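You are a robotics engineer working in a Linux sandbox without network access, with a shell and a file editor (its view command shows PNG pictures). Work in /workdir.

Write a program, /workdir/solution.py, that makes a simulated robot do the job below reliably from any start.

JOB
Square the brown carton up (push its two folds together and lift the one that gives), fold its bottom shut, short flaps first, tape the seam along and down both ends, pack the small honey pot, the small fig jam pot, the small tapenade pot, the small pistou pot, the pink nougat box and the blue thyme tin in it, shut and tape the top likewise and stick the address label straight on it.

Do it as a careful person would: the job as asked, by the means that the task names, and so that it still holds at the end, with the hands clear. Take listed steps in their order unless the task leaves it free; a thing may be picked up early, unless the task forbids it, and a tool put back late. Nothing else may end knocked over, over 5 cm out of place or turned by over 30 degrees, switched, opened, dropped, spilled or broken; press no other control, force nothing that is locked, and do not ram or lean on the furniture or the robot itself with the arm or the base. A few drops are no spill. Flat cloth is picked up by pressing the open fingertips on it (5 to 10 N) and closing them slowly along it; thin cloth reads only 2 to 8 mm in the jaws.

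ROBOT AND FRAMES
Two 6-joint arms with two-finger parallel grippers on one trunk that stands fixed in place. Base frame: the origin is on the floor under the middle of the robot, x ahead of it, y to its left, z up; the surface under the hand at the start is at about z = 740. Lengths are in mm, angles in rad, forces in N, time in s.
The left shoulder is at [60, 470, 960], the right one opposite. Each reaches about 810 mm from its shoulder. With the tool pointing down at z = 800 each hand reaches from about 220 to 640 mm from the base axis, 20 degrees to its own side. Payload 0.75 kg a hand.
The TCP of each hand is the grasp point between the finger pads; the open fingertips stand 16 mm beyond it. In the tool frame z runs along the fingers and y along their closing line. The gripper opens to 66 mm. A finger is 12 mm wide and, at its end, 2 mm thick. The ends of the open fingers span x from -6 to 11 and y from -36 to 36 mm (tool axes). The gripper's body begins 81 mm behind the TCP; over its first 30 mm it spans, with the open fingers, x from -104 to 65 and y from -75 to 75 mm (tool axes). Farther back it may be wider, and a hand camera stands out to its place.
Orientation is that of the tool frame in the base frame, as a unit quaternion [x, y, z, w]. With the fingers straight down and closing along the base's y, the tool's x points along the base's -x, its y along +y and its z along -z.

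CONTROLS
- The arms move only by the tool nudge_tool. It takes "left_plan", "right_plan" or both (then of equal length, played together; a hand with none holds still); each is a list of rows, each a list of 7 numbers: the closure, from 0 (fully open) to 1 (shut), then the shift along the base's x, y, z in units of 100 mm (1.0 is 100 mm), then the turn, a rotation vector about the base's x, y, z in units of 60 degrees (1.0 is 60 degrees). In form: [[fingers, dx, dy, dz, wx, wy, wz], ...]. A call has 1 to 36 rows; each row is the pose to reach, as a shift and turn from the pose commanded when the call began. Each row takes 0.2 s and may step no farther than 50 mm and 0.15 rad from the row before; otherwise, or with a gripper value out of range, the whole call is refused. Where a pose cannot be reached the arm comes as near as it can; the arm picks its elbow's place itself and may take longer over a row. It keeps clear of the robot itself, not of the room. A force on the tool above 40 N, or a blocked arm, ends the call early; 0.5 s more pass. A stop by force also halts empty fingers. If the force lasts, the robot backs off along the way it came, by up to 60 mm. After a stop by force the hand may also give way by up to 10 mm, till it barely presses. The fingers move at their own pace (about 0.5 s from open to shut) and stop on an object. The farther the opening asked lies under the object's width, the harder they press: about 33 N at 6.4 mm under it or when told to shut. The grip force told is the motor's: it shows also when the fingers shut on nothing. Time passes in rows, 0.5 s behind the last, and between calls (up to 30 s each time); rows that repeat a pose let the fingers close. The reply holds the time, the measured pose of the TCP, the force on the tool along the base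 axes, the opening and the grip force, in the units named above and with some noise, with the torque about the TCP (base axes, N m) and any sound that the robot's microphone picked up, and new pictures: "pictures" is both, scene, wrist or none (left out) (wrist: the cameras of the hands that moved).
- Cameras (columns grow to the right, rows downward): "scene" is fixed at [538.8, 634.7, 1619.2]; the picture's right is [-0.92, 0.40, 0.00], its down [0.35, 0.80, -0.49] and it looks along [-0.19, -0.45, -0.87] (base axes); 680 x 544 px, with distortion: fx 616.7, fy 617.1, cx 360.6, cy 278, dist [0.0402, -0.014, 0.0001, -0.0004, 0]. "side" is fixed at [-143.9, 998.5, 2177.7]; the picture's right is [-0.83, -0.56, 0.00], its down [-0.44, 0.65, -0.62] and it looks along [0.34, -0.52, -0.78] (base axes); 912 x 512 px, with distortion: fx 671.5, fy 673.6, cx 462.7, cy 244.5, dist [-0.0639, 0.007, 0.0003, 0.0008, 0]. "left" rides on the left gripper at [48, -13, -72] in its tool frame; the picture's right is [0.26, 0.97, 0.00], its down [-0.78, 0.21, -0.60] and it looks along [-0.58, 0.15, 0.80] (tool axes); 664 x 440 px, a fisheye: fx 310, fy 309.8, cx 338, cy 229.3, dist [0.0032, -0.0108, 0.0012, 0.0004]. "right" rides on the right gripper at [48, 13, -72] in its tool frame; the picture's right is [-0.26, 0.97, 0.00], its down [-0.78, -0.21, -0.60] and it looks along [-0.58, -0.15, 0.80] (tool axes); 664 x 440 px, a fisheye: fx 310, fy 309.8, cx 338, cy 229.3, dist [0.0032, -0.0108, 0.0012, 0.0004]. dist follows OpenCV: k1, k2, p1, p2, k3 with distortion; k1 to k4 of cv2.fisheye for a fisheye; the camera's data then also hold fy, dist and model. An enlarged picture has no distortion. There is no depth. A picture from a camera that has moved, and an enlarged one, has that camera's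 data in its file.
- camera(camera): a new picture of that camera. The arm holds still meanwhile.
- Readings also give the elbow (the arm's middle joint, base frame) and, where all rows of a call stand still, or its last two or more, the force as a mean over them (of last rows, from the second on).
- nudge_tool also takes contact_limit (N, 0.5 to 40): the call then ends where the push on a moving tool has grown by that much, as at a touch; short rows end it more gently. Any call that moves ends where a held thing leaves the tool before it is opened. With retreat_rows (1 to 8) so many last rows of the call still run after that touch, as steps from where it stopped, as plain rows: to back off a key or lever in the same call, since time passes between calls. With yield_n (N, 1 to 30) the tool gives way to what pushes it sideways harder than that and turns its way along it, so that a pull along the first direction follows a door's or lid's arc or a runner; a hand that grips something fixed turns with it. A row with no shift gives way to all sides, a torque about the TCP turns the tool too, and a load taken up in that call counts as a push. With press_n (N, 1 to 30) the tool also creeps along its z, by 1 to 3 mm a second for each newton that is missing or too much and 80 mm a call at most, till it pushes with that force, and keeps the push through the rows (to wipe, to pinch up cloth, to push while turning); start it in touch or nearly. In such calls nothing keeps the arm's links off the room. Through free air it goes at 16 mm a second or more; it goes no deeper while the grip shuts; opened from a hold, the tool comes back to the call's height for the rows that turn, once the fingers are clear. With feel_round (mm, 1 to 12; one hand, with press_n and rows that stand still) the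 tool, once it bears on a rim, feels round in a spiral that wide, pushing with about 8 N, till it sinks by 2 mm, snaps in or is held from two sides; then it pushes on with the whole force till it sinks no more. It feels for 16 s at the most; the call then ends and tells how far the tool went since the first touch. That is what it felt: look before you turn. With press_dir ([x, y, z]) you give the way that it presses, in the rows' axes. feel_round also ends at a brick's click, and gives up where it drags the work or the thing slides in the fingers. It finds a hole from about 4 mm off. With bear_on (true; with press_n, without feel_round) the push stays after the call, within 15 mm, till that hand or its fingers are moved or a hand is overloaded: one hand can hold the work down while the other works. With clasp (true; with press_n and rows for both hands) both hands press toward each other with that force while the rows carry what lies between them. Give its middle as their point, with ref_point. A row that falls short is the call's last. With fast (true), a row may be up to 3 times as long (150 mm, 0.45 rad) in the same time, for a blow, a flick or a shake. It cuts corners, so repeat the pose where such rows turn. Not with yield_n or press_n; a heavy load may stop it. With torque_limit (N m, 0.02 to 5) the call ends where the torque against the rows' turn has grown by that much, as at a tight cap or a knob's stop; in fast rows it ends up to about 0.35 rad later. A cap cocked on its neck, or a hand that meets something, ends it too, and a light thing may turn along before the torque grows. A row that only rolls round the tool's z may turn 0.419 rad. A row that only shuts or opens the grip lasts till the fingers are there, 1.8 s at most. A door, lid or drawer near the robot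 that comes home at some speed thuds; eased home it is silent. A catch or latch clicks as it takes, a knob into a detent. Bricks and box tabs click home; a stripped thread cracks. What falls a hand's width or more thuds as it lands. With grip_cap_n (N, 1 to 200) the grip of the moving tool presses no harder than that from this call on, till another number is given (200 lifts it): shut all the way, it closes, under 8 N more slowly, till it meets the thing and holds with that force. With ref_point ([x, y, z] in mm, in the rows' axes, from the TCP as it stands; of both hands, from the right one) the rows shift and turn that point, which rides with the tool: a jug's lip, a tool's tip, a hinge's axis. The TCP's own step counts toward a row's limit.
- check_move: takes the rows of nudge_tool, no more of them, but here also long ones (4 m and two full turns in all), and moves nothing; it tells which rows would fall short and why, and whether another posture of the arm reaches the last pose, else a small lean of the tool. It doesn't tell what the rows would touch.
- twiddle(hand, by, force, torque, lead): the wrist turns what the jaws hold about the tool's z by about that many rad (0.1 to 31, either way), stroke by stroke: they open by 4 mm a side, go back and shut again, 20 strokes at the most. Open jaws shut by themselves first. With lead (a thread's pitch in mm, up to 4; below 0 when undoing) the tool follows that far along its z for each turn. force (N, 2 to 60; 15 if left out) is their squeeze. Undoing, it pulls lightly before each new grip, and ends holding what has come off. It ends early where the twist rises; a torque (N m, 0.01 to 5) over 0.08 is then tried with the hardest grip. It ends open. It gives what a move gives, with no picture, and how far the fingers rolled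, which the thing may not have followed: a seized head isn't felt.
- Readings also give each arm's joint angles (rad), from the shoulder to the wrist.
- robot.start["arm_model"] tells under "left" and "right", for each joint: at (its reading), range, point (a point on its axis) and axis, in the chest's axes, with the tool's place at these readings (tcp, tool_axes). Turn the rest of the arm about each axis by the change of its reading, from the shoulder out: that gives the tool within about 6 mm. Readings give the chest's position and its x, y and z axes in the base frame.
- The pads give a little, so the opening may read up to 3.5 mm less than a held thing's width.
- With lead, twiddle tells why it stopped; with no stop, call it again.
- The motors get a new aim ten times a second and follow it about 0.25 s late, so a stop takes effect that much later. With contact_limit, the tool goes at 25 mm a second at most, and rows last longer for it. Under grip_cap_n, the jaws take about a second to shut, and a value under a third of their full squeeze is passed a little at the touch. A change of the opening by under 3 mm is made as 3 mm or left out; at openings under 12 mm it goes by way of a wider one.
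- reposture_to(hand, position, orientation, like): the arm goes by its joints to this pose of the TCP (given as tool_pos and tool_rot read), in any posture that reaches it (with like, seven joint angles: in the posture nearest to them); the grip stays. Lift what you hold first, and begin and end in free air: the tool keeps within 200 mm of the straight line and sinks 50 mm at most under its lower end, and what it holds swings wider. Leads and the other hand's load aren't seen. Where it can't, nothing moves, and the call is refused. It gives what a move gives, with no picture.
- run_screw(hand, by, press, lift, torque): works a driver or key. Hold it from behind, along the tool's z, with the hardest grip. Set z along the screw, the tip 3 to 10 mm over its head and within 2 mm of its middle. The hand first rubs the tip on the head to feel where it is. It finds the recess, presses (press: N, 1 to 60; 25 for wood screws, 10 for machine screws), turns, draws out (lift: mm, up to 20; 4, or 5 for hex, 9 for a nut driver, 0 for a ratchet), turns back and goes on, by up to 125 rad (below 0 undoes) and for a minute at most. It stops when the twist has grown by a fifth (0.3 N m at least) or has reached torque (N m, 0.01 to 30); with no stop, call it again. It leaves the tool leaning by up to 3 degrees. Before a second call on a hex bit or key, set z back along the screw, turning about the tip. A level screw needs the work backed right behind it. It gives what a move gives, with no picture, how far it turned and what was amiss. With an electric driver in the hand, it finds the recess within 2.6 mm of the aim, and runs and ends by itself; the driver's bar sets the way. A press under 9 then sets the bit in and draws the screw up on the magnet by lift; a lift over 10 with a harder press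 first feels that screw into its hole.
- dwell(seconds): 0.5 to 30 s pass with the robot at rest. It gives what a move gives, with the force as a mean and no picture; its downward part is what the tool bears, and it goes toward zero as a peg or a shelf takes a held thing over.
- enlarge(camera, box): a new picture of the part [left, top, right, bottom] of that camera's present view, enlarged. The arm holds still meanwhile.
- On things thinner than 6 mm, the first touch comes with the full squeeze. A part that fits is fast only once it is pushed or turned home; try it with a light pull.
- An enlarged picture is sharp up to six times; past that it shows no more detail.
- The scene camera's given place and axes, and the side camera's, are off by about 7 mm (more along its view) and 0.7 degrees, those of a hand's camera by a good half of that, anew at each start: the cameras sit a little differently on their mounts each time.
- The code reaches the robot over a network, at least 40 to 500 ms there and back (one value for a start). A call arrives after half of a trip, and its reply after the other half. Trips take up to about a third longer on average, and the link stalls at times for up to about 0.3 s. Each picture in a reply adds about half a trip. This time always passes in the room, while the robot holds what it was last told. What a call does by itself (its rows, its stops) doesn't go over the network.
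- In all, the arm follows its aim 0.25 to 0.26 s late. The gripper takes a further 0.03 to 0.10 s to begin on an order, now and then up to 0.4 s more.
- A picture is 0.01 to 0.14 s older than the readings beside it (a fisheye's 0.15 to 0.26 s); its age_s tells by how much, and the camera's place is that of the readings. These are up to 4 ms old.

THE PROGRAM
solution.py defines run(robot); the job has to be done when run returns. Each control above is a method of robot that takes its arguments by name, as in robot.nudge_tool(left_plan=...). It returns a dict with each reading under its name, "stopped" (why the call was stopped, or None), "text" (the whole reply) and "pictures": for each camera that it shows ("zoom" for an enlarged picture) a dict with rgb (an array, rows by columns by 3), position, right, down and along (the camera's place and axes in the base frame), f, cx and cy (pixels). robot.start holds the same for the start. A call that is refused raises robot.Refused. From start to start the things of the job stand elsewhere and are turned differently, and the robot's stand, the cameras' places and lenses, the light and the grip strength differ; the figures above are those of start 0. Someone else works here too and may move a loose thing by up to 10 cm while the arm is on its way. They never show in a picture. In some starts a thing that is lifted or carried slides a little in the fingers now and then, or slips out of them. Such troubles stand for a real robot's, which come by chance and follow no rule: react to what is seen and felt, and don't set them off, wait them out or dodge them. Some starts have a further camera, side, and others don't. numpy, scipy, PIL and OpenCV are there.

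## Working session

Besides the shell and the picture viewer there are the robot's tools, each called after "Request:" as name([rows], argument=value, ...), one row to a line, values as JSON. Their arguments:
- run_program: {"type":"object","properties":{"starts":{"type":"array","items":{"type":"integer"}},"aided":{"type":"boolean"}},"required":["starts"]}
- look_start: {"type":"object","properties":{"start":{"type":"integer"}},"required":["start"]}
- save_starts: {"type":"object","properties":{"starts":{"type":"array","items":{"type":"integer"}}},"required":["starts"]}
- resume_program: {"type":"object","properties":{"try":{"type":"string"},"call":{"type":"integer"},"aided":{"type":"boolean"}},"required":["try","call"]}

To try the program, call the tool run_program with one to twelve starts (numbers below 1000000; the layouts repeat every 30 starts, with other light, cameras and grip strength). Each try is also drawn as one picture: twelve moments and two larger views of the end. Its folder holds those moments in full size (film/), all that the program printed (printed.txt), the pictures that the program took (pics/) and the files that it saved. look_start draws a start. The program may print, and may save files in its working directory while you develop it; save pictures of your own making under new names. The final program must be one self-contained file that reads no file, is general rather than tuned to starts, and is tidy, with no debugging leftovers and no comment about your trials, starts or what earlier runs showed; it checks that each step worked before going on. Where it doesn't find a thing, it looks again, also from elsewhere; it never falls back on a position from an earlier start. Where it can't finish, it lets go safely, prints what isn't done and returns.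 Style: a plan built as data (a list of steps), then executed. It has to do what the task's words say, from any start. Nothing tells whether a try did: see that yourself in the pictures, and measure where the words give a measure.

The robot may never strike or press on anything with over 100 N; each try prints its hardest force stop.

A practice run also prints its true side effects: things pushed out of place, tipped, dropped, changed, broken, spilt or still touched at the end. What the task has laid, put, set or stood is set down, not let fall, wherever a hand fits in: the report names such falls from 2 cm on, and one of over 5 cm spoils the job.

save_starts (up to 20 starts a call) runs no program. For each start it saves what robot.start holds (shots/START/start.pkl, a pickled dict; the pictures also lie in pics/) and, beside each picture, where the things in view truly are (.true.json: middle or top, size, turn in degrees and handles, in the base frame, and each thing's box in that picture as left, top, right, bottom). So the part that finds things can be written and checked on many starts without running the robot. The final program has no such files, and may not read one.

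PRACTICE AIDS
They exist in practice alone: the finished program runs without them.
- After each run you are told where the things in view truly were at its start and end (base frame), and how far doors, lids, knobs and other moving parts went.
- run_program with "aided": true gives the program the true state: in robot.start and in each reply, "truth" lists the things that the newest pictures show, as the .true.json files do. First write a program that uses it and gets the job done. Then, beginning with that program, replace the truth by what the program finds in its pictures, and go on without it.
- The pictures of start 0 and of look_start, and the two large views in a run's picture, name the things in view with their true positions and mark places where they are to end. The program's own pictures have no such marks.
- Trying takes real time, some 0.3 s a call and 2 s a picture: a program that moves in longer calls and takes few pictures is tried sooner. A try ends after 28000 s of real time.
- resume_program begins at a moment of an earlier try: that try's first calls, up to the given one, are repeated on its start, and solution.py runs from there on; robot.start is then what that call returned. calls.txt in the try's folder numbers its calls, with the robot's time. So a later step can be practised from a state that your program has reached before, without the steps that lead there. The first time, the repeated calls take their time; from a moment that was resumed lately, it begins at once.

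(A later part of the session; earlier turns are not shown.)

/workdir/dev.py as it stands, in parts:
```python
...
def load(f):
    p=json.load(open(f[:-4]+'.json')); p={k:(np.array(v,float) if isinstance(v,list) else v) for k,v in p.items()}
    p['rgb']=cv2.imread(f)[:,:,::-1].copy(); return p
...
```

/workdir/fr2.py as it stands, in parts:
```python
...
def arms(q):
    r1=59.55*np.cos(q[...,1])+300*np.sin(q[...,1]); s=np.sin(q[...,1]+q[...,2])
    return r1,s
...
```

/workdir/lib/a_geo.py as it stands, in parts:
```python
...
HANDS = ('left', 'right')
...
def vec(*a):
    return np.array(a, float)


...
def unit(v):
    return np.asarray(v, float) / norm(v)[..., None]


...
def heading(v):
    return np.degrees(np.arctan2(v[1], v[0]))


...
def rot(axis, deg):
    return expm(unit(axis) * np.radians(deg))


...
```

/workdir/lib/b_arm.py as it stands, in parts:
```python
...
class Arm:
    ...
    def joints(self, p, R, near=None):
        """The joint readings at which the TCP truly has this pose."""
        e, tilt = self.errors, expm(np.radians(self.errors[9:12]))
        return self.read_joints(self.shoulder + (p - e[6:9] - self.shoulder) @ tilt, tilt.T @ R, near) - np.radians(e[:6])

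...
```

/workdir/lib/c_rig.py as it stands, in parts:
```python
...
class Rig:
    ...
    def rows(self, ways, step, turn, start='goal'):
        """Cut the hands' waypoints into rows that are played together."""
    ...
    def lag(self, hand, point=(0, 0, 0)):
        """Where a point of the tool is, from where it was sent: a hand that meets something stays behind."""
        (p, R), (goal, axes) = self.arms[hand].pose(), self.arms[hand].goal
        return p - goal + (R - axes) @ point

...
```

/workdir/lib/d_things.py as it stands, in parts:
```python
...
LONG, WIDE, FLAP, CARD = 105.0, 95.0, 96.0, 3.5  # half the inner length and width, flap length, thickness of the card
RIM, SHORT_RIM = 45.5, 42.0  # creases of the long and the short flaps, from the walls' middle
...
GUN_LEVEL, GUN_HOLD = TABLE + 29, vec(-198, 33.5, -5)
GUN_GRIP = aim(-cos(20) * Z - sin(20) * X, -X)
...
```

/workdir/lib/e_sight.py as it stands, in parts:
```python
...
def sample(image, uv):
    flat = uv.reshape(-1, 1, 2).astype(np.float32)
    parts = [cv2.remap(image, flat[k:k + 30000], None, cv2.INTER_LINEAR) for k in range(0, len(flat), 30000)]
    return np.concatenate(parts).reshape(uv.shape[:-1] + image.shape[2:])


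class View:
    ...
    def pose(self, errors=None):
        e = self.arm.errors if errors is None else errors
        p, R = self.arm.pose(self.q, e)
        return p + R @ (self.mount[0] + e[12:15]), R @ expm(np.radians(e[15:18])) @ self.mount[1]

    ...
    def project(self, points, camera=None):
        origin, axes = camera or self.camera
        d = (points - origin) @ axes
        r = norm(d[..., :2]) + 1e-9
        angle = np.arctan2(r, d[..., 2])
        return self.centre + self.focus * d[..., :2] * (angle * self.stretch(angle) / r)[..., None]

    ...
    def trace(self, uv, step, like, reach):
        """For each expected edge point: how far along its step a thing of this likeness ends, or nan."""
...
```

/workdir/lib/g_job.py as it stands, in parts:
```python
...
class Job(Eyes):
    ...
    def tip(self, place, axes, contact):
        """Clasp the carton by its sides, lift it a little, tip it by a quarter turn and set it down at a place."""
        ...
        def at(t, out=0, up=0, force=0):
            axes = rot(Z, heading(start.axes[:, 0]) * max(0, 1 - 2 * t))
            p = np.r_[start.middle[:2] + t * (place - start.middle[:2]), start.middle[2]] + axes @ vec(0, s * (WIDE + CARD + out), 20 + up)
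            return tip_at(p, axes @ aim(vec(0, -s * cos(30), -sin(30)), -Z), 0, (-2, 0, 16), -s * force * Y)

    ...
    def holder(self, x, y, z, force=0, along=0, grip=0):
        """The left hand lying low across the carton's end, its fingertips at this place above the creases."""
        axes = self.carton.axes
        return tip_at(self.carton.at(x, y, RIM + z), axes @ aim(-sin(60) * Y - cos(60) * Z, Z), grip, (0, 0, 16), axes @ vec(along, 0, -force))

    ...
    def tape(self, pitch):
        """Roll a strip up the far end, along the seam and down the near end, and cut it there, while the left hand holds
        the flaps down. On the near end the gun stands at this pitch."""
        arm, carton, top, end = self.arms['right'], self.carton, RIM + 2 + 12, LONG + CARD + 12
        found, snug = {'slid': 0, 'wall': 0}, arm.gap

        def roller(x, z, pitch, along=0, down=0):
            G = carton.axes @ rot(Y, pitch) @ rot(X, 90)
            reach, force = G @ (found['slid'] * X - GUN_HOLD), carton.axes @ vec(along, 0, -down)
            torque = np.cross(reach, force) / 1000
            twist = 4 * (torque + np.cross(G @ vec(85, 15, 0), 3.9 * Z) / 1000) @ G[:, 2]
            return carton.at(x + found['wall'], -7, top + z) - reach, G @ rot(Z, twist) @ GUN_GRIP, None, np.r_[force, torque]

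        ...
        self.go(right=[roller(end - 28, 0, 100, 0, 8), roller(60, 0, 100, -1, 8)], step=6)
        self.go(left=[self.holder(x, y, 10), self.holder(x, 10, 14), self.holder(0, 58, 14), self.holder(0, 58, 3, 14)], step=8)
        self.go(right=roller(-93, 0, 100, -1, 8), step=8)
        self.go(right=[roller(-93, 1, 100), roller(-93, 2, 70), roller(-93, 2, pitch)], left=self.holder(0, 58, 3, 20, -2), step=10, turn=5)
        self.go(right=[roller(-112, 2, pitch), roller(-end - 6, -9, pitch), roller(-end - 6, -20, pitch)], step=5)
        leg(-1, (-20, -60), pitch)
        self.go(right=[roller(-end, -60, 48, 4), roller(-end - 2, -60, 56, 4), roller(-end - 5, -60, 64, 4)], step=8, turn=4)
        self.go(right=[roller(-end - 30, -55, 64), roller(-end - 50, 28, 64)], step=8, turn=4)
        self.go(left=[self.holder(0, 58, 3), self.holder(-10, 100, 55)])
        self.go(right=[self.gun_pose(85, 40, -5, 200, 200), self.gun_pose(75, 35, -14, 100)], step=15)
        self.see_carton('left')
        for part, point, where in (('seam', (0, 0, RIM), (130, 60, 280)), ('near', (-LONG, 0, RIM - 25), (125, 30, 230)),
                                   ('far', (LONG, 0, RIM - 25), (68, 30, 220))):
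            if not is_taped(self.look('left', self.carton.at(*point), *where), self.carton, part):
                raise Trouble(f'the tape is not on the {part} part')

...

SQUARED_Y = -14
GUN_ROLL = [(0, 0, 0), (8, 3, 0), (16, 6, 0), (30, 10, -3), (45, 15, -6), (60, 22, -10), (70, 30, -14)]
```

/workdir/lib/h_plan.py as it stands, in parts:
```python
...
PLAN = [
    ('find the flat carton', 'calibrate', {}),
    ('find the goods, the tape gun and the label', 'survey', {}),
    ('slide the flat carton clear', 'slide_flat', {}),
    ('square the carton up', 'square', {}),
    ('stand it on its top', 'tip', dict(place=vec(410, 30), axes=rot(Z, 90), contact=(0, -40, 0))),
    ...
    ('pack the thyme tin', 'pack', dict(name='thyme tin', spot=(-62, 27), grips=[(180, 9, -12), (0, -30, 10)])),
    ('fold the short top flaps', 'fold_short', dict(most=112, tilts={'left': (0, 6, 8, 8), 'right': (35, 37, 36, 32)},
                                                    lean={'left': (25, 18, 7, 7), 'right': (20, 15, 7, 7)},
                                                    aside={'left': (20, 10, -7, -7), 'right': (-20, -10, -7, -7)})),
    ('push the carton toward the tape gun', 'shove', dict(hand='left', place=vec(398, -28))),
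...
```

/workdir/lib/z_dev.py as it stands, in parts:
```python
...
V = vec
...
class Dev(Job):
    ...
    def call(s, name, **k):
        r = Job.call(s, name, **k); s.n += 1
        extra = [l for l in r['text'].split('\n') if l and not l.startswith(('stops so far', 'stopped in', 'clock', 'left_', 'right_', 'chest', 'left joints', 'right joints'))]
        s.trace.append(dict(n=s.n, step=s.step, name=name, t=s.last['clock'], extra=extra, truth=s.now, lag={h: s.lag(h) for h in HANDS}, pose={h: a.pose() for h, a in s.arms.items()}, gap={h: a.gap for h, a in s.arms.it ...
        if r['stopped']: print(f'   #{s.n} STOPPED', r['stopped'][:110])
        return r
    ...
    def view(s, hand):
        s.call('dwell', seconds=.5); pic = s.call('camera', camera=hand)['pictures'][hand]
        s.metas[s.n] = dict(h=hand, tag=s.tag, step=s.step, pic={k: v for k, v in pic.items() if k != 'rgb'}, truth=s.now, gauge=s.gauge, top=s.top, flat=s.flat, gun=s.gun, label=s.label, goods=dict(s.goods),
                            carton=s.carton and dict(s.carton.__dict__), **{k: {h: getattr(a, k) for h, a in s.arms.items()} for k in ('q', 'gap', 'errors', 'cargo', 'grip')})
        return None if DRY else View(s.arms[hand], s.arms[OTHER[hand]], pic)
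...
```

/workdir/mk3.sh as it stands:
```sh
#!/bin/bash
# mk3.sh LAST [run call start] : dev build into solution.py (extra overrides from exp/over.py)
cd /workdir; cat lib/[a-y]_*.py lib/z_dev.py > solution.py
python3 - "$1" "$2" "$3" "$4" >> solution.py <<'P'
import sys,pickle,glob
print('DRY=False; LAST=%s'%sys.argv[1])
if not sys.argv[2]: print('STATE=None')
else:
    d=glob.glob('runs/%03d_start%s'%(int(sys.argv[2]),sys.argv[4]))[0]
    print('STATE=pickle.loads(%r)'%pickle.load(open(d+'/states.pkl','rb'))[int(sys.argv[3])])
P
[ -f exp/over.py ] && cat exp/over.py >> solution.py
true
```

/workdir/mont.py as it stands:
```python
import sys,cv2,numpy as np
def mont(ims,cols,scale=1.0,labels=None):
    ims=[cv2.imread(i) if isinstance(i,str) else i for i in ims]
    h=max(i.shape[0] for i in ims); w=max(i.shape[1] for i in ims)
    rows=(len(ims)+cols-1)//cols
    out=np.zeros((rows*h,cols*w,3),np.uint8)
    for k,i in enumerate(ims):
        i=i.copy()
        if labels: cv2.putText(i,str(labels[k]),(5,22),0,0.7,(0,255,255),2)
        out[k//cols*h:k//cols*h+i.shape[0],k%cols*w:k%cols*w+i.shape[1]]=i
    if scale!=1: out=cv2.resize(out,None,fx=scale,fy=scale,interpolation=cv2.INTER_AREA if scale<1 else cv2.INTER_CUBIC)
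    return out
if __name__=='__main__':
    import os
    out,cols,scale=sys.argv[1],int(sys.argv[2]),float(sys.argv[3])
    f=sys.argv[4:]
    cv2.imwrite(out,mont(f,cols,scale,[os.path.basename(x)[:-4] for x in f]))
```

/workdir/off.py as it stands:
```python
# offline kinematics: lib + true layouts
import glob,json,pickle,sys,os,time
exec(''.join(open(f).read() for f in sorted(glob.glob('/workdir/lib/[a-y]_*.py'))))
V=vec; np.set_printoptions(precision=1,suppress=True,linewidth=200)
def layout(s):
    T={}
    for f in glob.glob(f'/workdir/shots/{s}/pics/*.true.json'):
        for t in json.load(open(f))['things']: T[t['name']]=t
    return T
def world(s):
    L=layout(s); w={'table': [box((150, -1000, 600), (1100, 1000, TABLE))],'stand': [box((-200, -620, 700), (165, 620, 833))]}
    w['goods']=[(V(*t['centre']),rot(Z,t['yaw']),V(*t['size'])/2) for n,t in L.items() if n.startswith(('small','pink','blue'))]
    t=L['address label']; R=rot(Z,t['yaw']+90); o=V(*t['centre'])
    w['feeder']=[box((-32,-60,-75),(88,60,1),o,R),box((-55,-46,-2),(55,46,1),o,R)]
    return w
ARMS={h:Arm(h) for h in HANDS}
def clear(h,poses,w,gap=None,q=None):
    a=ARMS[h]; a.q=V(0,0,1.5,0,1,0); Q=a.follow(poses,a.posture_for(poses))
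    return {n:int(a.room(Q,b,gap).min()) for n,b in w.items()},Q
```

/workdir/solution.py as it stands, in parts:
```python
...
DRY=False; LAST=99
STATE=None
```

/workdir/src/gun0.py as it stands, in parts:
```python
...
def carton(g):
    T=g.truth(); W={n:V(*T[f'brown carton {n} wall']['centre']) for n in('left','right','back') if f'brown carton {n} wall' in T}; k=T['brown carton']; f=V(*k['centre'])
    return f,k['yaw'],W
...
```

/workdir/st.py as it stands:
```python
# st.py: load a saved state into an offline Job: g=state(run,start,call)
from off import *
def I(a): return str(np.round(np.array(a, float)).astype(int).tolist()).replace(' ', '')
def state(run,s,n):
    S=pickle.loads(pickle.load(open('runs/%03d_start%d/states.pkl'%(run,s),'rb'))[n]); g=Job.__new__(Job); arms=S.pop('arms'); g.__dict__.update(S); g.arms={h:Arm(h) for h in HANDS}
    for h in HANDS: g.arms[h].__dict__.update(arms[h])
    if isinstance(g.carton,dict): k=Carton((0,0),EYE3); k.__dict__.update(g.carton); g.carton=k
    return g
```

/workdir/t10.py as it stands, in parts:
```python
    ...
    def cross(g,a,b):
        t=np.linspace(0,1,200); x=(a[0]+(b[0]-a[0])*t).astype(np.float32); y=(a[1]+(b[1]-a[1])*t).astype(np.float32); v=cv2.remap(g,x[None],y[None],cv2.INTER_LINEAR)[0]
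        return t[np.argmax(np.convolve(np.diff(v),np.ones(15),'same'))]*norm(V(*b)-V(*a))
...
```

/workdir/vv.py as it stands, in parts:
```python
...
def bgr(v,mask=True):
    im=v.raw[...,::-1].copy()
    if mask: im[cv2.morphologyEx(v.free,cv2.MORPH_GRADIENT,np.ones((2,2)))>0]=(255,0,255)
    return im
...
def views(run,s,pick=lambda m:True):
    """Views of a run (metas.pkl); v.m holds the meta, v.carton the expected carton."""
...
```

```bash
cd /workdir && cat > t25.py <<'E'
# t25.py RUN starts steps : roller trace in tape
from st import *
run=int(sys.argv[1])
for s in map(int,sys.argv[2].split(',')):
  T=pickle.load(open(f'runs/{run:03d}_start{s}/trace.pkl','rb')); S=pickle.load(open(f'runs/{run:03d}_start{s}/states.pkl','rb'))
  for step in map(int,sys.argv[3].split(',')):
    n0=[n for n in S if pickle.loads(S[n])['step']==step]
    if not n0: continue
    g=state(run,s,n0[0]); c=g.carton; pt=lambda p: rot(Z,g.gauge[2])@V(*p)+V(*g.gauge[:2],0); print(s,step,I(c.middle),round(heading(c.axes[:,0]))); a=g.arms['right']; k0=None
    for t in [t for t in T if t['step']==step and t['name']=='nudge_tool'][1:int(sys.argv[4]) if len(sys.argv)>4 else 16]:
        k=t['truth'].get('red tape gun'); p,R=t['pose']['right']; G=R@GUN_GRIP.T; out=''; w=t['truth'].get('brown carton')
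        if w: k0=pt(w['centre']) if k0 is None else k0; out+=' ctn'+I(pt(w['centre'])-k0)
        if k:
            h=pt(k['handles'][0]); d=unit(pt(k['centre'])-h); w=unit(G[:,2]-d*(G[:,2]@d)); u=rot(w,-10.36)@d; r=h+234.5*u-33.5*np.cross(w,u)
            out+=' true'+I((r-c.at(0,0,RIM+14))@c.axes)+' pitch %.0f'%np.degrees(np.arctan2(-u[2],u[0]))+' twist %.0f'%np.degrees(np.arctan2((G.T@u)[1],(G.T@u)[0]))+' slid %.0f'%((G.T@(h-p))[0]+36.5)
        print(' ',t['n'],'nom',I((p-G@GUN_HOLD-c.at(0,0,RIM+14))@c.axes),'lag',I(t['lag']['right']),'gap %.1f'%t['gap']['right'],'q3 %.0f'%np.degrees(a.joints(p,R)[0][2]),I(t['force']['right']),out,*[e[7:] for e in t['extra'] if 'heard' in e])
E
export OMP_NUM_THREADS=1; python3 t25.py 67 7,26 9,25
```

```text
7 9 [397,-40,882] 1
  191 nom [127,-7,-58] lag [-3,1,-2] gap 21.7 q3 45 [-16,-8,-3]  ctn[0,0,0] true[125,-5,-58] pitch 100 twist -0 slid -0
  192 nom [92,-12,-43] lag [-1,-5,2] gap 23.9 q3 53 [22,7,-10]  ctn[0,0,0] true[121,-8,-57] pitch 100 twist 9 slid 2 rip
  193 nom [92,-12,-8] lag [-1,-3,-3] gap 23.9 q3 49 [4,0,-10]  ctn[0,0,0] true[122,-7,-23] pitch 100 twist 10 slid 3
  194 nom [95,-8,13] lag [-2,1,-1] gap 21.7 q3 56 [20,9,-5]  ctn[0,0,0] true[96,2,9] pitch 99 twist 1 slid 3 rip
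  195 nom [104,-5,1] lag [-1,0,5] gap 22.0 q3 57 [-5,-2,6]  ctn[0,-1,0] true[97,4,0] pitch 99 twist -2 slid 4
  196 nom [72,-7,1] lag [2,-2,3] gap 22.0 q3 70 [13,6,2]  ctn[0,-2,0] true[63,3,1] pitch 99 twist -2 slid 3 rip
  197 nom [69,-6,2] lag [0,-1,3] gap 22.0 q3 70 [10,4,2]  ctn[0,-3,0] true[61,3,1] pitch 99 twist -2 slid 3
  198 nom [-86,-7,1] lag [0,-1,2] gap 22.0 q3 108 [8,5,3]  ctn[0,-3,0] true[-94,1,1] pitch 100 twist -2 slid 3 rip, rip, rip
  199 nom [-92,-5,8] lag [-2,-1,1] gap 21.7 q3 131 [5,6,-7]  ctn[0,-3,0] true[-92,3,4] pitch 37 twist -1 slid 3
  200 nom [-123,-6,-14] lag [0,-1,1] gap 21.7 q3 136 [1,2,2]  ctn[0,-3,0] true[-124,2,-19] pitch 37 twist -1 slid 4
  201 nom [-102,-8,2] lag [-1,-1,-1] gap 23.9 q3 135 [-5,-1,-10]  ctn[0,-3,0] true[-123,10,-25] pitch 39 twist -10 slid 5
  202 nom [-100,-7,-35] lag [2,1,0] gap 24.2 q3 136 [-2,2,0]  ctn[0,-3,0] true[-123,12,-65] pitch 39 twist -11 slid 6
  203 nom [-103,-5,-48] lag [0,0,1] gap 24.2 q3 129 [-6,-5,-2]  ctn[0,-3,0] true[-137,12,-65] pitch 67 twist -11 slid 6
  204 nom [-171,-6,30] lag [-1,0,-1] gap 23.9 q3 129 [1,0,-11]  ctn[0,-3,0] true[-203,12,17] pitch 72 twist -9 slid 6 snap
  205 nom [-171,-6,31] lag [-1,0,0] gap 23.9 q3 129 [1,0,-10]  ctn[0,-5,0] true[-204,12,18] pitch 73 twist -10 slid 6
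7 25 [402,-29,787] 0
  459 nom [127,-7,-60] lag [-2,1,-3] gap 21.7 q3 39 [-20,-9,0]  ctn[0,0,0] true[125,-7,-58] pitch 100 twist -0 slid -1
  460 nom [93,-12,-46] lag [0,-4,-1] gap 24.2 q3 48 [21,7,-12]  ctn[0,0,0] true[121,-7,-59] pitch 100 twist 9 slid 2 rip, snap, rip
  461 nom [92,-10,-9] lag [-3,0,-5] gap 24.2 q3 46 [20,8,-10]  ctn[0,0,0] true[121,-2,-24] pitch 100 twist 9 slid 2
  462 nom [99,-9,12] lag [0,0,-2] gap 21.7 q3 56 [19,9,-9]  ctn[0,0,0] true[101,1,8] pitch 99 twist 1 slid 3
  463 nom [108,-4,0] lag [0,1,4] gap 22.0 q3 56 [-11,-6,8]  ctn[0,0,0] true[99,2,0] pitch 99 twist -2 slid 3 snap, rip
  464 nom [70,-7,0] lag [3,-2,2] gap 22.0 q3 70 [12,5,3]  ctn[0,0,0] true[60,-2,1] pitch 100 twist -3 slid 2 rip
  465 nom [69,-7,0] lag [2,-1,2] gap 22.0 q3 71 [10,4,2]  ctn[0,0,0] true[59,-3,1] pitch 100 twist -3 slid 2
  466 nom [-83,-7,-1] lag [3,0,1] gap 22.0 q3 109 [7,4,2]  ctn[0,0,0] true[-93,-7,0] pitch 100 twist -2 slid 2 rip, rip, rip
  467 nom [-90,-5,8] lag [-1,-1,2] gap 21.7 q3 130 [4,4,-9]  ctn[0,0,0] true[-92,-2,2] pitch 42 twist -2 slid 3
  468 nom [-123,-6,-16] lag [0,0,0] gap 21.7 q3 134 [-2,-5,0]  ctn[0,0,0] true[-125,-4,-22] pitch 42 twist -2 slid 3
  469 nom [-100,-6,1] lag [-2,1,0] gap 24.2 q3 133 [-5,-1,-10]  ctn[0,0,0] true[-120,4,-24] pitch 42 twist -9 slid 5 rip
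  470 nom [-98,-9,-38] lag [5,0,-1] gap 24.2 q3 132 [-6,-5,2]  ctn[0,0,0] true[-121,5,-65] pitch 43 twist -10 slid 5
  471 nom [-101,-8,-48] lag [4,-2,2] gap 24.2 q3 128 [-3,0,-9]  ctn[0,0,0] true[-134,8,-64] pitch 66 twist -11 slid 5 snap
  472 nom [-173,-7,29] lag [0,0,0] gap 24.2 q3 133 [2,4,-11]  ctn[0,0,0] true[-206,9,17] pitch 73 twist -10 slid 6
  473 nom [-174,-6,30] lag [-1,0,1] gap 24.2 q3 133 [2,3,-10]  ctn[0,0,0] true[-209,9,18] pitch 73 twist -10 slid 6
26 9 [390,-37,882] 1
  191 nom [127,-7,-60] lag [-2,2,-3] gap 21.8 q3 48 [-19,-8,-3]  ctn[0,0,0] true[127,-2,-58] pitch 100 twist 0 slid -2
  192 nom [92,-10,-45] lag [-2,-2,0] gap 23.5 q3 55 [22,7,-8]  ctn[0,0,0] true[123,-5,-58] pitch 99 twist 9 slid 0 rip
  193 nom [87,-13,-9] lag [-1,-3,-4] gap 23.8 q3 55 [4,0,-10]  ctn[0,0,0] true[121,-6,-24] pitch 99 twist 11 slid 1 rip
  194 nom [90,-7,11] lag [-1,2,-3] gap 21.8 q3 60 [17,9,-5]  ctn[0,0,0] true[92,3,9] pitch 99 twist 1 slid 2
  195 nom [100,-5,0] lag [-1,1,4] gap 22.1 q3 61 [-5,-2,6]  ctn[0,0,0] true[93,6,1] pitch 98 twist -2 slid 2 rip
  196 nom [73,-8,0] lag [4,-3,3] gap 21.8 q3 72 [12,6,3]  ctn[0,-3,0] true[68,2,0] pitch 99 twist -1 slid 1 rip
  197 nom [71,-7,0] lag [1,-2,3] gap 21.8 q3 72 [9,4,4]  ctn[0,-3,0] true[67,4,1] pitch 98 twist -1 slid 1
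  198 nom [-82,-7,0] lag [3,-1,2] gap 21.8 q3 110 [7,4,5]  ctn[0,-3,0] true[-88,2,1] pitch 99 twist -2 slid 1 rip, rip, rip
  199 nom [-90,-6,7] lag [-1,0,0] gap 21.8 q3 132 [5,6,-8]  ctn[0,-3,0] true[-89,1,6] pitch 36 twist -0 slid 1
  200 nom [-122,-5,-15] lag [-1,0,0] gap 21.8 q3 137 [1,1,1]  ctn[0,-3,0] true[-123,4,-17] pitch 37 twist -1 slid 1
  201 nom [-104,-5,1] lag [-4,1,-2] gap 23.8 q3 136 [-6,0,-10]  ctn[0,-3,0] true[-123,9,-23] pitch 38 twist -9 slid 3 rip
  202 nom [-101,-6,-37] lag [1,1,0] gap 24.1 q3 138 [-2,2,2]  ctn[0,-3,0] true[-122,10,-62] pitch 38 twist -9 slid 4
  203 nom [-104,-5,-49] lag [0,0,1] gap 24.1 q3 131 [-8,-5,0]  ctn[0,-3,0] true[-134,10,-63] pitch 66 twist -9 slid 4 snap
  204 nom [-172,-6,27] lag [-2,0,-2] gap 23.5 q3 131 [0,0,-11]  ctn[0,-3,0] true[-198,10,18] pitch 71 twist -8 slid 4
  205 nom [-172,-6,28] lag [-2,0,-1] gap 23.5 q3 131 [2,0,-11]  ctn[0,-3,0] true[-198,9,18] pitch 71 twist -8 slid 4
26 25 [401,-31,787] 0
  459 nom [129,-6,-61] lag [-2,2,-4] gap 21.8 q3 41 [-16,-7,0]  ctn[0,0,0] true[128,-4,-58] pitch 100 twist 0 slid -3
  460 nom [93,-10,-45] lag [-1,-3,0] gap 23.8 q3 51 [21,7,-11]  ctn[0,0,0] true[121,-4,-57] pitch 100 twist 9 slid -0 rip
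  461 nom [89,-9,-8] lag [-3,-1,-3] gap 23.8 q3 52 [20,8,-11]  ctn[0,0,0] true[121,0,-22] pitch 99 twist 10 slid 1 rip
  462 nom [94,-6,12] lag [-1,1,-2] gap 21.8 q3 61 [18,8,-9]  ctn[0,0,0] true[97,2,10] pitch 99 twist 1 slid 1 rip
  463 nom [104,-3,-1] lag [-1,2,3] gap 22.1 q3 61 [-4,-3,8]  ctn[0,0,0] true[95,6,1] pitch 99 twist -2 slid 1 rip
  464 nom [70,-6,-1] lag [2,-1,2] gap 22.1 q3 73 [11,5,2]  ctn[0,0,0] true[64,-2,0] pitch 99 twist -2 slid 1 rip
  465 nom [69,-6,-1] lag [1,0,2] gap 22.1 q3 73 [10,3,1]  ctn[0,0,0] true[60,-2,1] pitch 100 twist -2 slid 1
  466 nom [-83,-6,-1] lag [3,-1,2] gap 21.8 q3 111 [8,4,3]  ctn[0,0,0] true[-88,-4,0] pitch 99 twist -1 slid 0 rip, rip, rip
  467 nom [-87,-4,6] lag [1,0,1] gap 21.8 q3 131 [6,5,-11]  ctn[0,0,0] true[-88,-3,5] pitch 41 twist -0 slid 1 rip
  468 nom [-120,-5,-14] lag [0,1,2] gap 21.8 q3 135 [0,-3,1]  ctn[0,0,0] true[-121,-3,-15] pitch 40 twist -0 slid 0
  469 nom [-101,-4,0] lag [-4,1,-1] gap 23.8 q3 134 [-6,-1,-11]  ctn[0,0,0] true[-122,3,-24] pitch 42 twist -9 slid 3 rip
  470 nom [-97,-6,-39] lag [1,1,-1] gap 24.1 q3 133 [-6,-4,2]  ctn[0,0,0] true[-122,4,-66] pitch 43 twist -11 slid 4
  471 nom [-100,-5,-49] lag [1,0,2] gap 24.1 q3 129 [-4,-1,-9]  ctn[0,0,0] true[-132,4,-64] pitch 66 twist -10 slid 4 snap
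  472 nom [-169,-5,29] lag [-1,1,0] gap 23.5 q3 134 [2,1,-10]  ctn[0,0,0] true[-196,7,18] pitch 71 twist -8 slid 4
  473 nom [-170,-4,29] lag [-1,1,0] gap 23.5 q3 134 [1,1,-11]  ctn[0,0,0] true[-194,7,20] pitch 70 twist -7 slid 4
```

```bash
cd /workdir
python3 - <<'E'
def sub(f,a,b):
    s=open(f).read(); assert s.count(a)==1,(f,a,s.count(a)); open(f,'w').write(s.replace(a,b))
f='lib/h_plan.py'
sub(f,"'left': (0, 6, 8, 8)","'left': (0, -3, 0, 6)"); sub(f,"'left': (25, 18, 7, 7)","'left': (20, 10, 3, 3)"); sub(f,"'left': (20, 10, -7, -7)","'left': (15, -8, -4, -4)")
f='lib/g_job.py'
s=open(f).read(); a=s.index("        found, snug = {'slid'"); b=s.index("        self.go(left=[self.holder(0, 58, 3), self.holder(-10, 100, 55)])")
s=s[:a]+'''        found, snug = {'slid': 0, 'wall': 0, 'twist': 0}, arm.gap

        def roller(x, z, pitch, along=0, down=0):
            """The gun turns in the grip under load, and the hand turns on to make up for that."""
            G = carton.axes @ rot(Y, pitch) @ rot(X, 90)
            reach, force = G @ (found['slid'] * X - GUN_HOLD), carton.axes @ vec(along, 0, -down)
            torque = np.cross(reach, force) / 1000
            moment = (torque + np.cross(G @ vec(85, 15, 0), 3.9 * Z) / 1000) @ G[:, 2]
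            twist = max(np.sign(moment) * np.interp(abs(moment), (0, .5, .8, 1.15), (0, 1.5, 9.5, 14)), -found['twist'], key=abs)
            y = np.interp(x, (-120, -95, 95, 120), (-16, -9, -9, -3))
            return carton.at(x + found['wall'], y, top + z) - reach, G @ rot(Z, twist) @ GUN_GRIP, None, np.r_[force, torque]

        def twist_now():
            """A gun that is turned in the grip pries the fingers apart."""
            return np.interp(arm.gap - snug, (0, .5, 6), (0, 4, 21))

        def roller_now(twist):
            p, R = arm.pose()
            return (p + R @ GUN_GRIP.T @ rot(Z, twist) @ (found['slid'] * X - GUN_HOLD) - carton.at(0, 0, top)) @ carton.axes

        def leg(sense, heights, pitch):
            """Press the roller on an end wall where that turns out to be, and roll it along."""
            x = sense * end
            self.go(right=[roller(x, heights[0], pitch), roller(x, heights[0], pitch, -6 * sense)], step=5, turn=3)
            found['wall'] = np.clip(roller_now(sense * twist_now())[0] - x, -10, 10)
            self.go(right=[roller(x, z, pitch, -6 * sense) for z in heights], step=5)

        x, y, _ = (self.arms['left'].tip() - carton.middle) @ carton.axes
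        self.go(left=self.holder(x, y, 3, 19, 3))
        self.go(right=[roller(end + 28, 28, 70), roller(end + 10, -55, 92)], step=20, turn=4)
        leg(1, (-55, -15), 92)
        self.go(right=[roller(end - 8, -15, 96), roller(end - 8, 14, 100)], step=6, turn=3)
        found['twist'] = twist_now()
        self.go(right=[roller(end - 24, 14, 100), roller(end - 24, 0, 100), roller(end - 24, 0, 100, 0, 8)], step=5, turn=3)
        found.update(slid=np.clip(roller_now(found['twist'])[2], -8, 15), wall=0)
        self.go(right=[roller(end - 26, 0, 100, 0, 8), roller(60, 0, 100, -1, 8)], step=6)
        found['twist'] = 0
        self.go(left=[self.holder(x, y, 10), self.holder(x, 10, 14), self.holder(0, 58, 14), self.holder(0, 58, 3, 14)], step=8)
        self.go(right=roller(-96, 0, 100, -1, 8), step=8)
        self.go(right=[roller(-96, 1, 100), roller(-96, 2, 70), roller(-96, 2, pitch)], left=self.holder(0, 58, 3, 20, -3), step=10, turn=5)
        self.go(right=[roller(-112, 2, pitch), roller(-end - 6, -9, pitch), roller(-end - 6, -18, pitch)], step=5)
        leg(-1, (-18, -57), pitch)
        found['twist'] = -twist_now()
        self.go(right=[roller(-end, -57, 48, 4), roller(-end - 2, -57, 56, 4), roller(-end - 5, -57, 64, 4)], step=8, turn=4)
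        self.go(right=[roller(-end - 30, -52, 64), roller(-end - 50, 28, 64)], step=8, turn=4)
'''+s[b:]
open(f,'w').write(s)
E
cat > exp/over.py <<'E'
_go=Dev.go
def go(s,*a,**k):
    _go(s,*a,**k)
    if PLAN[s.step][1]=='tape' and 'right' in k and not DRY and s.n<N0+30 and len(SHOT)<13:
        SHOT.append(1)
        if len(SHOT) in (1,3,4,10): s.tag='inhand'; s.view('right')
Dev.go=go; SHOT=[]; N0=STATE['n']
E
./mk3.sh 9 67 189 7
```

```text
(no output)
```

Request:
resume_program(try="067_start7", call=189, aided=true)

```text
start 7: the program ran to its end; ended at 427 s after 39 calls; force stops 0; side effects: pc gun is still touched; picture: runs/068_start7/film.png
truly, at the start (base frame, mm): brown carton middle [390.0, 75.0, 742.0], turned -90.0 degrees; small honey pot middle [499.0, 408.0, 769.0], turned -88.0 degrees; brown carton inside top [350.0, 75.0, 838.0], turned -90.0 degrees; small fig jam pot middle [503.0, 320.0, 769.0], turned -88.0 degrees; small tapenade pot middle [417.0, 405.0, 769.0], turned -88.0 degrees; small pistou pot middle [421.0, 317.0, 769.0], turned -88.0 degrees; pink nougat box middle [335.0, 402.0, 762.0], turned -88.0 degrees; blue thyme tin middle [339.0, 314.0, 765.0], turned -88.0 degrees; address label middle [442.0, -315.0, 815.0], turned -90.0 degrees; brown carton left wall middle [390.0, 85.0, 749.0], turned to 2.0 degrees (shut 90.0, open 0.0); brown carton left bottom flap middle [300.0, 85.0, 749.0], turned to 0.0 degrees (shut 90.0, open 0.0); brown carton front bottom flap middle [296.0, 75.0, 742.0], turned to 0.0 degrees (shut 90.0, open 0.0); brown carton back wall middle [390.0, -115.0, 752.0], turned to 178.0 degrees (shut 90.0, open 0.0); brown carton back bottom flap middle [296.0, -115.0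, 752.0], turned to 0.0 degrees (shut 90.0, open 0.0); brown carton left top flap middle [480.0, 85.0, 749.0], turned to 0.0 degrees (shut 90.0, open 0.0); brown carton front top flap middle [484.0, 75.0, 742.0], turned to 0.0 degrees (shut 90.0, open 0.0)
truly, at the end (base frame, mm): brown carton middle [397.0, 50.0, 881.0], turned -180.0 degrees; small honey pot middle [499.0, 408.0, 769.0], turned -88.0 degrees; brown carton inside top [397.0, -47.0, 921.0], turned -180.0 degrees; small fig jam pot middle [503.0, 320.0, 769.0], turned -88.0 degrees; small tapenade pot middle [417.0, 405.0, 769.0], turned -88.0 degrees; small pistou pot middle [421.0, 317.0, 769.0], turned -88.0 degrees; pink nougat box middle [335.0, 402.0, 762.0], turned -88.0 degrees; blue thyme tin middle [339.0, 314.0, 765.0], turned -88.0 degrees; address label middle [442.0, -315.0, 815.0], turned -90.0 degrees; red tape gun middle [441.0, -460.0, 956.0], turned -13.0 degrees; brown carton left bottom flap middle [452.0, -46.0, 923.0], turned to 90.0 degrees (shut 90.0, open 0.0); brown carton front bottom flap middle [397.0, 2.0, 927.0], turned to 90.2 degrees (shut 90.0, open 0.0); brown carton left wall middle [500.0, -47.0, 881.0], turned to 88.0 degrees (shut 90.0, open 0.0); brown carton back bottom flap middle [390.0, -96.0, 927.0], turned to 90.2 degrees (shut 90.0, open 0.0); brown carton left top flap middle [500.0, -47.0, 792.0], turned to 0.0 degrees (shut 90.0, open 0.0); brown carton front top flap middle [397.0, 49.0, 788.0], turned to 1.4 degrees (shut 90.0, open 0.0)
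truly, parts that move: brown carton left wall turns from 90 (shut) to 0 (open) degrees: 2 at the start, 2 to 135 on the way, 88 at the end; brown carton left bottom flap turns from 90 (shut) to 0 (open) degrees: 0 at the start, 0 to 124.2 on the way, 90 at the end; brown carton front bottom flap turns from 90 (shut) to 0 (open) degrees: 0 at the start, -1 to 90.3 on the way, 90.2 at the end; brown carton back wall turns from 90 (shut) to 0 (open) degrees: 178 at the start, 45 to 178 on the way, 92 at the end; brown carton back bottom flap turns from 90 (shut) to 0 (open) degrees: 0 at the start, -0.2 to 90.3 on the way, 90.2 at the end; brown carton left top flap turns from 90 (shut) to 0 (open) degrees: 0 at the start, 0 to 0 on the way, 0 at the end; brown carton front top flap turns from 90 (shut) to 0 (open) degrees: 0 at the start, 0 to 5 on the way, 1.4 at the end; brown carton back top flap turns from 90 (shut) to 0 (open) degrees: 0 at the start, -0.5 to 1 on the way, 0.2 at the end
[9] #189   carton off [0,-5,0,2] [90,90,90,90] 
[end] #228 426s
```

```bash
cd /workdir && export OMP_NUM_THREADS=1; python3 t25.py 68 7 9; cat > t24.py <<'E'
# t24.py RUN starts : rectified tape views (near wall | top | far wall), 1 px/mm
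from vv import *
run=int(sys.argv[1]); rows=[]; extra=[]
def rect(v,o,a,b,w,h):
    g=np.stack(np.meshgrid(np.arange(w)-w/2,np.arange(h)-h/2),-1); return sample(v.raw[...,::-1].astype(np.float32),v.project(o+g[...,:1]*a+g[...,1:]*b)).astype(np.uint8)
for s in map(int,sys.argv[2].split(',')):
    vs=views(run,s,lambda m:m['tag'] in('tape','inhand')); extra+=[bgr(v) for v in vs if v.tag=='inhand']; vs=[v for v in vs if v.tag=='tape']
    for k in range(0,len(vs)-2,3):
        P={v.m['asked'][0][1]:v for v in vs[k:k+3]}; c=vs[k].carton; A=c.axes; e=LONG+CARD
        im=np.hstack([rect(P['near'],c.at(-e,0,RIM+2-48),A[:,2],A[:,1],96,110),rect(P['seam'],c.at(0,0,RIM+2),A[:,0],A[:,1],218,110),rect(P['far'],c.at(e,0,RIM+2-48),-A[:,2],A[:,1],96,110)])
        im[55,::4]=0; im[::4,96-45]=255; im[::4,314+45]=255; cv2.putText(im,vs[k].name,(100,12),0,.45,(0,0,0)); rows.append(im)
out=mont(rows,3,1.15)
if extra:
    e=mont(extra,4,.55); W=max(e.shape[1],out.shape[1]); out=np.vstack([np.pad(i,((0,0),(0,W-i.shape[1]),(0,0))) for i in (out,e)])
cv2.imwrite('v/a.png',out)
E
python3 t24.py 68 7
```

```text
7 9 [397,-40,882] 1
  191 nom [128,-4,-57] lag [-3,0,-2] gap 21.7 q3 53 [-16,-8,-4]  ctn[0,0,0] true[126,-2,-57] pitch 92 twist -0 slid 0
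  194 nom [69,-12,-33] lag [4,-10,2] gap 26.4 q3 64 [21,5,-8]  ctn[0,0,0] true[123,-8,-56] pitch 93 twist 16 slid 5 rip
  195 nom [68,-10,5] lag [3,-6,-3] gap 26.7 q3 59 [6,0,-10]  ctn[0,0,0] true[121,-5,-20] pitch 94 twist 17 slid 5 rip, rip
  198 nom [114,-4,13] lag [-2,2,-2] gap 21.7 q3 45 [-15,-8,-5]  ctn[0,0,0] true[115,2,5] pitch 99 twist 1 slid 7
  201 nom [112,-6,2] lag [-2,0,7] gap 22.0 q3 54 [-11,-6,5]  ctn[0,-1,0] true[100,-1,0] pitch 99 twist -3 slid 6 rip
  202 nom [71,-10,3] lag [3,-3,3] gap 22.0 q3 70 [13,6,4]  ctn[0,-3,0] true[62,-7,0] pitch 100 twist -2 slid 6 rip
  203 nom [68,-9,3] lag [0,-1,3] gap 22.0 q3 70 [9,5,4]  ctn[0,-3,0] true[61,-6,0] pitch 99 twist -2 slid 5
  204 nom [-90,-9,2] lag [0,-1,2] gap 22.0 q3 109 [7,5,4]  ctn[0,-3,0] true[-99,-6,0] pitch 100 twist -2 slid 5 rip, rip, rip
  205 nom [-97,-9,8] lag [-2,-1,1] gap 22.0 q3 132 [6,6,-8]  ctn[0,-3,0] true[-96,-8,1] pitch 38 twist -1 slid 5
  206 nom [-126,-17,-12] lag [-2,-2,1] gap 22.0 q3 137 [1,1,1]  ctn[0,-3,0] true[-126,-12,-18] pitch 38 twist -1 slid 5
  207 nom [-92,-13,28] lag [-7,0,-3] gap 27.0 q3 135 [-8,0,-11]  ctn[0,-3,0] true[-124,8,-24] pitch 38 twist -17 slid 10 rip
  210 nom [-91,-15,-5] lag [-1,1,0] gap 27.0 q3 138 [-3,2,1]  ctn[0,-2,0] true[-124,9,-59] pitch 37 twist -18 slid 10
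  211 nom [-79,-8,-18] lag [-13,2,1] gap 27.0 q3 129 [-13,-5,-1]  ctn[0,1,0] true[-129,13,-55] pitch 59 twist -18 slid 9 rip, snap
  212 nom [-120,-15,59] lag [-2,0,-1] gap 25.4 q3 128 [1,0,-10]  ctn[0,-1,0] true[-158,3,28] pitch 58 twist -13 slid 10
  213 nom [-120,-14,60] lag [-2,0,0] gap 25.1 q3 128 [3,0,-11]  ctn[0,-5,0] true[-158,3,29] pitch 58 twist -13 slid 10
```

View /workdir/v/a.png

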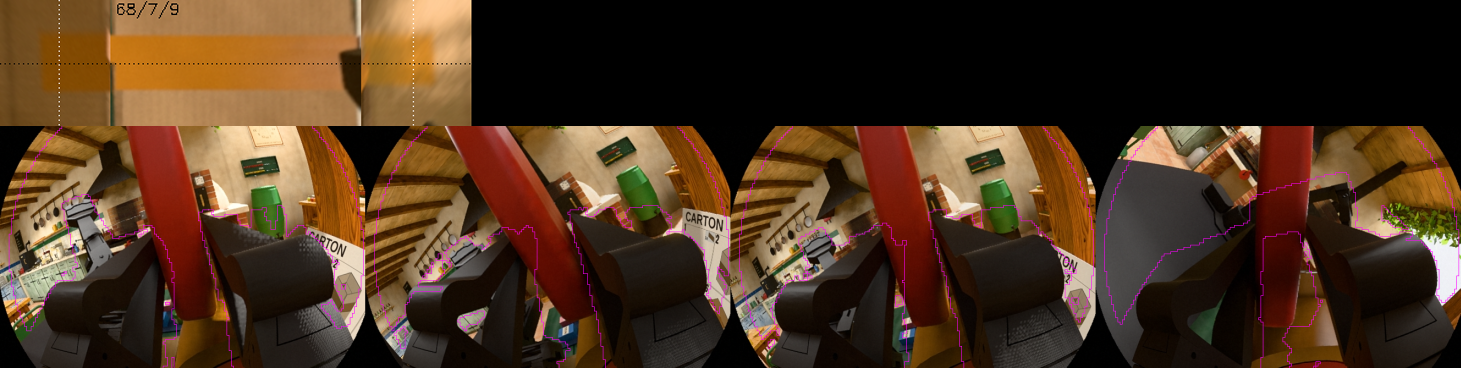

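```bash
cd /workdir && python3 - <<'E'
def sub(f,a,b):
    s=open(f).read(); assert s.count(a)==1,(f,a,s.count(a)); open(f,'w').write(s.replace(a,b))
f='lib/g_job.py'
s=open(f).read(); a=s.index("        found, snug = {'slid'"); b=s.index("        self.go(left=[self.holder(0, 58, 3), self.holder(-10, 100, 55)])")
s=s[:a]+'''        off = np.zeros(3)

        def roller(x, z, pitch, along=0, down=0):
            """The gun turns in the grip under load, and the hand turns on to make up for that."""
            G = carton.axes @ rot(Y, pitch) @ rot(X, 90)
            reach, force = -G @ GUN_HOLD, carton.axes @ vec(along, 0, -down)
            torque = np.cross(reach, force) / 1000
            moment = (torque + np.cross(G @ vec(85, 15, 0), 3.9 * Z) / 1000) @ G[:, 2]
            twist = np.sign(moment) * np.interp(abs(moment), (0, .5, .8, 1.1), (0, 1.5, 9.5, 14))
            y = np.interp(x, (-120, -95, 95, 120), (-18, -7, -7, -2))
            return carton.at(*off + (x, y, top + z)) - reach + off[2] * (-G[:, 0] - Z), G @ rot(Z, twist) @ GUN_GRIP, None, np.r_[force, torque]

        def press(axis, *state):
            """Press the roller on a face, and note how far from its expected place that is met."""
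            self.go(right=[roller(*state[:3]), roller(*state)], step=5, turn=3)
            off[axis] += np.clip(self.lag('right', -GUN_HOLD @ GUN_GRIP) @ carton.axes[:, axis], -12, 12)
            self.go(right=roller(*state), step=5)

        x, y, _ = (self.arms['left'].tip() - carton.middle) @ carton.axes
        self.go(left=self.holder(x, y, 3, 19, 3))
        self.go(right=[roller(end + 28, 28, 70), roller(end + 10, -53, 92)], step=20, turn=4)
        press(0, end, -53, 92, -LEG_PRESS)
        self.go(right=roller(end, -12, 92, -LEG_PRESS), step=5)
        off[:] = 0, 0, 5
        self.go(right=[roller(end - 8, -17, 96), roller(end - 8, 14, 100), roller(end - 24, 14, 100)], step=6, turn=3)
        press(2, end - 24, 0, 100, 0, 8)
        self.go(right=roller(60, 0, 100, -1, 8), step=6)
        self.go(left=[self.holder(x, y, 10), self.holder(x, 10, 14), self.holder(0, 58, 14), self.holder(0, 58, 3, 14)], step=8)
        self.go(right=roller(-94, 0, 100, -1, 8), step=8)
        self.go(right=[roller(-94, 1, 100), roller(-96, 3, 70), roller(-96, 3, pitch)], left=self.holder(0, 58, 3, 20, -3), step=10, turn=5)
        self.go(right=[roller(-112, 3, pitch), roller(-end - 6, -9, pitch), roller(-end - 6, -16, pitch)], step=5)
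        press(0, -end, -16, pitch, LEG_PRESS)
        self.go(right=roller(-end, -53, pitch, LEG_PRESS), step=5)
        self.go(right=[roller(-end, -53, 48, 5), roller(-end - 2, -53, 56, 4), roller(-end - 5, -53, 64, 4)], step=8, turn=4)
        self.go(right=[roller(-end - 30, -48, 64), roller(-end - 50, 32, 64)], step=8, turn=4)
'''+s[b:]
s=s.replace("SQUARED_Y = -14\n","SQUARED_Y, LEG_PRESS = -14, 5.6\n")
open(f,'w').write(s)
sub('lib/z_dev.py',"force={h: s.last[h + '_ft_force'] for h in HANDS}))","force={h: s.last[h + '_ft_force'] for h in HANDS}, torque={h: s.last[h + '_ft_torque'] for h in HANDS}, rlag=s.lag('right', -GUN_HOLD @ GUN_GRIP), grasp={h: s.last[h + '_grasp_force'] for h in HANDS}))")
sub('t25.py',"'lag',I(t['lag']['right'])","'rlag',I(t.get('rlag',t['lag']['right'])),'T %.2f'%(V(*t['torque']['right'])@G[:,2]) if 'torque' in t else ''")
sub('t25.py',"'nom',I((p-G@GUN_HOLD-c.at(0,0,RIM+14))@c.axes),","")
E
rm exp/over.py; ./mk3.sh 10 67 189 7
```

```text
(no output)
```

Request:
resume_program(try="067_start7", call=189, aided=true)

```text
start 7: the program ran to its end; ended at 434 s after 38 calls; force stops 0; side effects: none; picture: runs/069_start7/film.png
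truly, at the start (base frame, mm): brown carton middle [390.0, 75.0, 742.0], turned -90.0 degrees; small honey pot middle [499.0, 408.0, 769.0], turned -88.0 degrees; brown carton inside top [350.0, 75.0, 838.0], turned -90.0 degrees; small fig jam pot middle [503.0, 320.0, 769.0], turned -88.0 degrees; small tapenade pot middle [417.0, 405.0, 769.0], turned -88.0 degrees; small pistou pot middle [421.0, 317.0, 769.0], turned -88.0 degrees; pink nougat box middle [335.0, 402.0, 762.0], turned -88.0 degrees; blue thyme tin middle [339.0, 314.0, 765.0], turned -88.0 degrees; address label middle [442.0, -315.0, 815.0], turned -90.0 degrees; brown carton left wall middle [390.0, 85.0, 749.0], turned to 2.0 degrees (shut 90.0, open 0.0); brown carton left bottom flap middle [300.0, 85.0, 749.0], turned to 0.0 degrees (shut 90.0, open 0.0); brown carton front bottom flap middle [296.0, 75.0, 742.0], turned to 0.0 degrees (shut 90.0, open 0.0); brown carton back wall middle [390.0, -115.0, 752.0], turned to 178.0 degrees (shut 90.0, open 0.0); brown carton back bottom flap middle [296.0, -115.0, 752.0], turned to 0.0 degrees (shut 90.0, open 0.0); brown carton left top flap middle [480.0, 85.0, 749.0], turned to 0.0 degrees (shut 90.0, open 0.0); brown carton front top flap middle [484.0, 75.0, 742.0], turned to 0.0 degrees (shut 90.0, open 0.0)
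truly, at the end (base frame, mm): brown carton middle [397.0, 50.0, 881.0], turned -180.0 degrees; small honey pot middle [499.0, 408.0, 769.0], turned -88.0 degrees; brown carton inside top [397.0, -46.0, 921.0], turned -180.0 degrees; small fig jam pot middle [503.0, 320.0, 769.0], turned -88.0 degrees; small tapenade pot middle [417.0, 405.0, 769.0], turned -88.0 degrees; small pistou pot middle [421.0, 317.0, 769.0], turned -88.0 degrees; pink nougat box middle [335.0, 402.0, 762.0], turned -88.0 degrees; blue thyme tin middle [339.0, 314.0, 765.0], turned -88.0 degrees; address label middle [442.0, -315.0, 815.0], turned -90.0 degrees; red tape gun middle [395.0, -447.0, 769.0], turned 0.0 degrees; brown carton left bottom flap middle [452.0, -45.0, 923.0], turned to 90.0 degrees (shut 90.0, open 0.0); brown carton front bottom flap middle [397.0, 2.0, 927.0], turned to 90.2 degrees (shut 90.0, open 0.0); brown carton left wall middle [500.0, -47.0, 881.0], turned to 88.0 degrees (shut 90.0, open 0.0); brown carton back bottom flap middle [390.0, -95.0, 927.0], turned to 90.2 degrees (shut 90.0, open 0.0); label feeder middle [470.0, -315.0, 777.0], turned -90.0 degrees; brown carton left top flap middle [500.0, -47.0, 792.0], turned to 0.0 degrees (shut 90.0, open 0.0)
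truly, parts that move: brown carton left wall turns from 90 (shut) to 0 (open) degrees: 2 at the start, 2 to 88 on the way, 88 at the end; brown carton left bottom flap turns from 90 (shut) to 0 (open) degrees: 0 at the start, 0 to 90 on the way, 90 at the end; brown carton front bottom flap turns from 90 (shut) to 0 (open) degrees: 0 at the start, 0 to 90.2 on the way, 90.2 at the end; brown carton back wall turns from 90 (shut) to 0 (open) degrees: 178 at the start, 92 to 178 on the way, 92 at the end; brown carton back bottom flap turns from 90 (shut) to 0 (open) degrees: 0 at the start, 0 to 90.3 on the way, 90.2 at the end; brown carton left top flap turns from 90 (shut) to 0 (open) degrees: 0 at the start, 0 to 0 on the way, 0 at the end; brown carton front top flap turns from 90 (shut) to 0 (open) degrees: 0 at the start, 0 to 1.7 on the way, 1.7 at the end; brown carton right bottom flap turns from 90 (shut) to 0 (open) degrees: 90 at the start, 90 to 90 on the way, 90 at the end
[9] #189   carton off [0,-5,0,2] [90,90,90,90] 
[10] #222 [end] #227 434s
```

```bash
cd /workdir && export OMP_NUM_THREADS=1; python3 t25.py 69 7 9 17;  python3 t24.py 69 7; ./mk3.sh 26 67 457 1
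```

```text
7 9 [397,-40,882] 1
  191 rlag [-3,0,-3] T 0.11 gap 21.7 q3 53 [-17,-8,-4]  ctn[0,0,0] true[126,0,-55] pitch 92 twist -0 slid -0
  192 rlag [-5,-9,7] T 1.51 gap 26.4 q3 62 [20,6,-8]  ctn[0,0,0] true[121,-6,-53] pitch 93 twist 15 slid 4 rip
  193 rlag [-4,-10,8] T 1.10 gap 26.7 q3 65 [22,6,-6]  ctn[0,0,0] true[120,-9,-54] pitch 92 twist 16 slid 5
  194 rlag [-6,-10,3] T 1.43 gap 27.0 q3 63 [8,0,-11]  ctn[0,0,0] true[120,-9,-18] pitch 92 twist 17 slid 5 rip
  195 rlag [-1,0,0] T -0.12 gap 21.7 q3 54 [19,9,-5]  ctn[0,0,0] true[97,0,12] pitch 99 twist 1 slid 6
  196 rlag [2,3,1] T -0.80 gap 22.0 q3 55 [-10,-5,5]  ctn[0,-1,0] true[100,1,-1] pitch 98 twist -2 slid 6 rip
  197 rlag [3,2,0] T -0.51 gap 22.0 q3 55 [-11,-6,2]  ctn[0,-1,0] true[99,1,0] pitch 99 twist -3 slid 6
  198 rlag [6,-2,-2] T -0.14 gap 22.0 q3 70 [15,6,2]  ctn[0,-3,0] true[62,-5,1] pitch 100 twist -2 slid 5 rip
  199 rlag [4,-1,-2] T -0.34 gap 22.0 q3 70 [10,4,2]  ctn[0,-3,0] true[61,-3,0] pitch 99 twist -1 slid 5
  200 rlag [3,0,-1] T -0.49 gap 22.0 q3 108 [8,4,2]  ctn[0,-3,0] true[-93,-3,0] pitch 100 twist -2 slid 6 rip, rip, rip
  201 rlag [0,1,3] T -0.52 gap 21.7 q3 131 [5,6,-7]  ctn[0,-3,0] true[-99,-1,4] pitch 39 twist -2 slid 6
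  202 rlag [0,2,3] T -0.41 gap 21.7 q3 137 [2,1,1]  ctn[0,-3,0] true[-129,-11,-15] pitch 38 twist -2 slid 5
  203 rlag [16,-4,13] T -0.60 gap 22.0 q3 135 [0,1,-11]  ctn[0,-3,0] true[-76,-18,27] pitch 22 twist -3 slid 6
  204 rlag [16,-6,13] T -0.30 gap 22.0 q3 134 [-5,-5,-3]  ctn[0,-3,0] true[-63,-19,29] pitch 21 twist -2 slid 6 snap
  205 rlag [19,-5,19] T -0.05 gap 22.0 q3 136 [1,-1,2]  ctn[0,-3,0] true[-60,-19,0] pitch 20 twist -2 slid 6
  206 rlag [23,5,26] T 0.82 gap 22.3 q3 127 [-6,-4,5]  ctn[0,-3,0] true[-40,-14,0] pitch 42 twist 4 slid 5 rip
```

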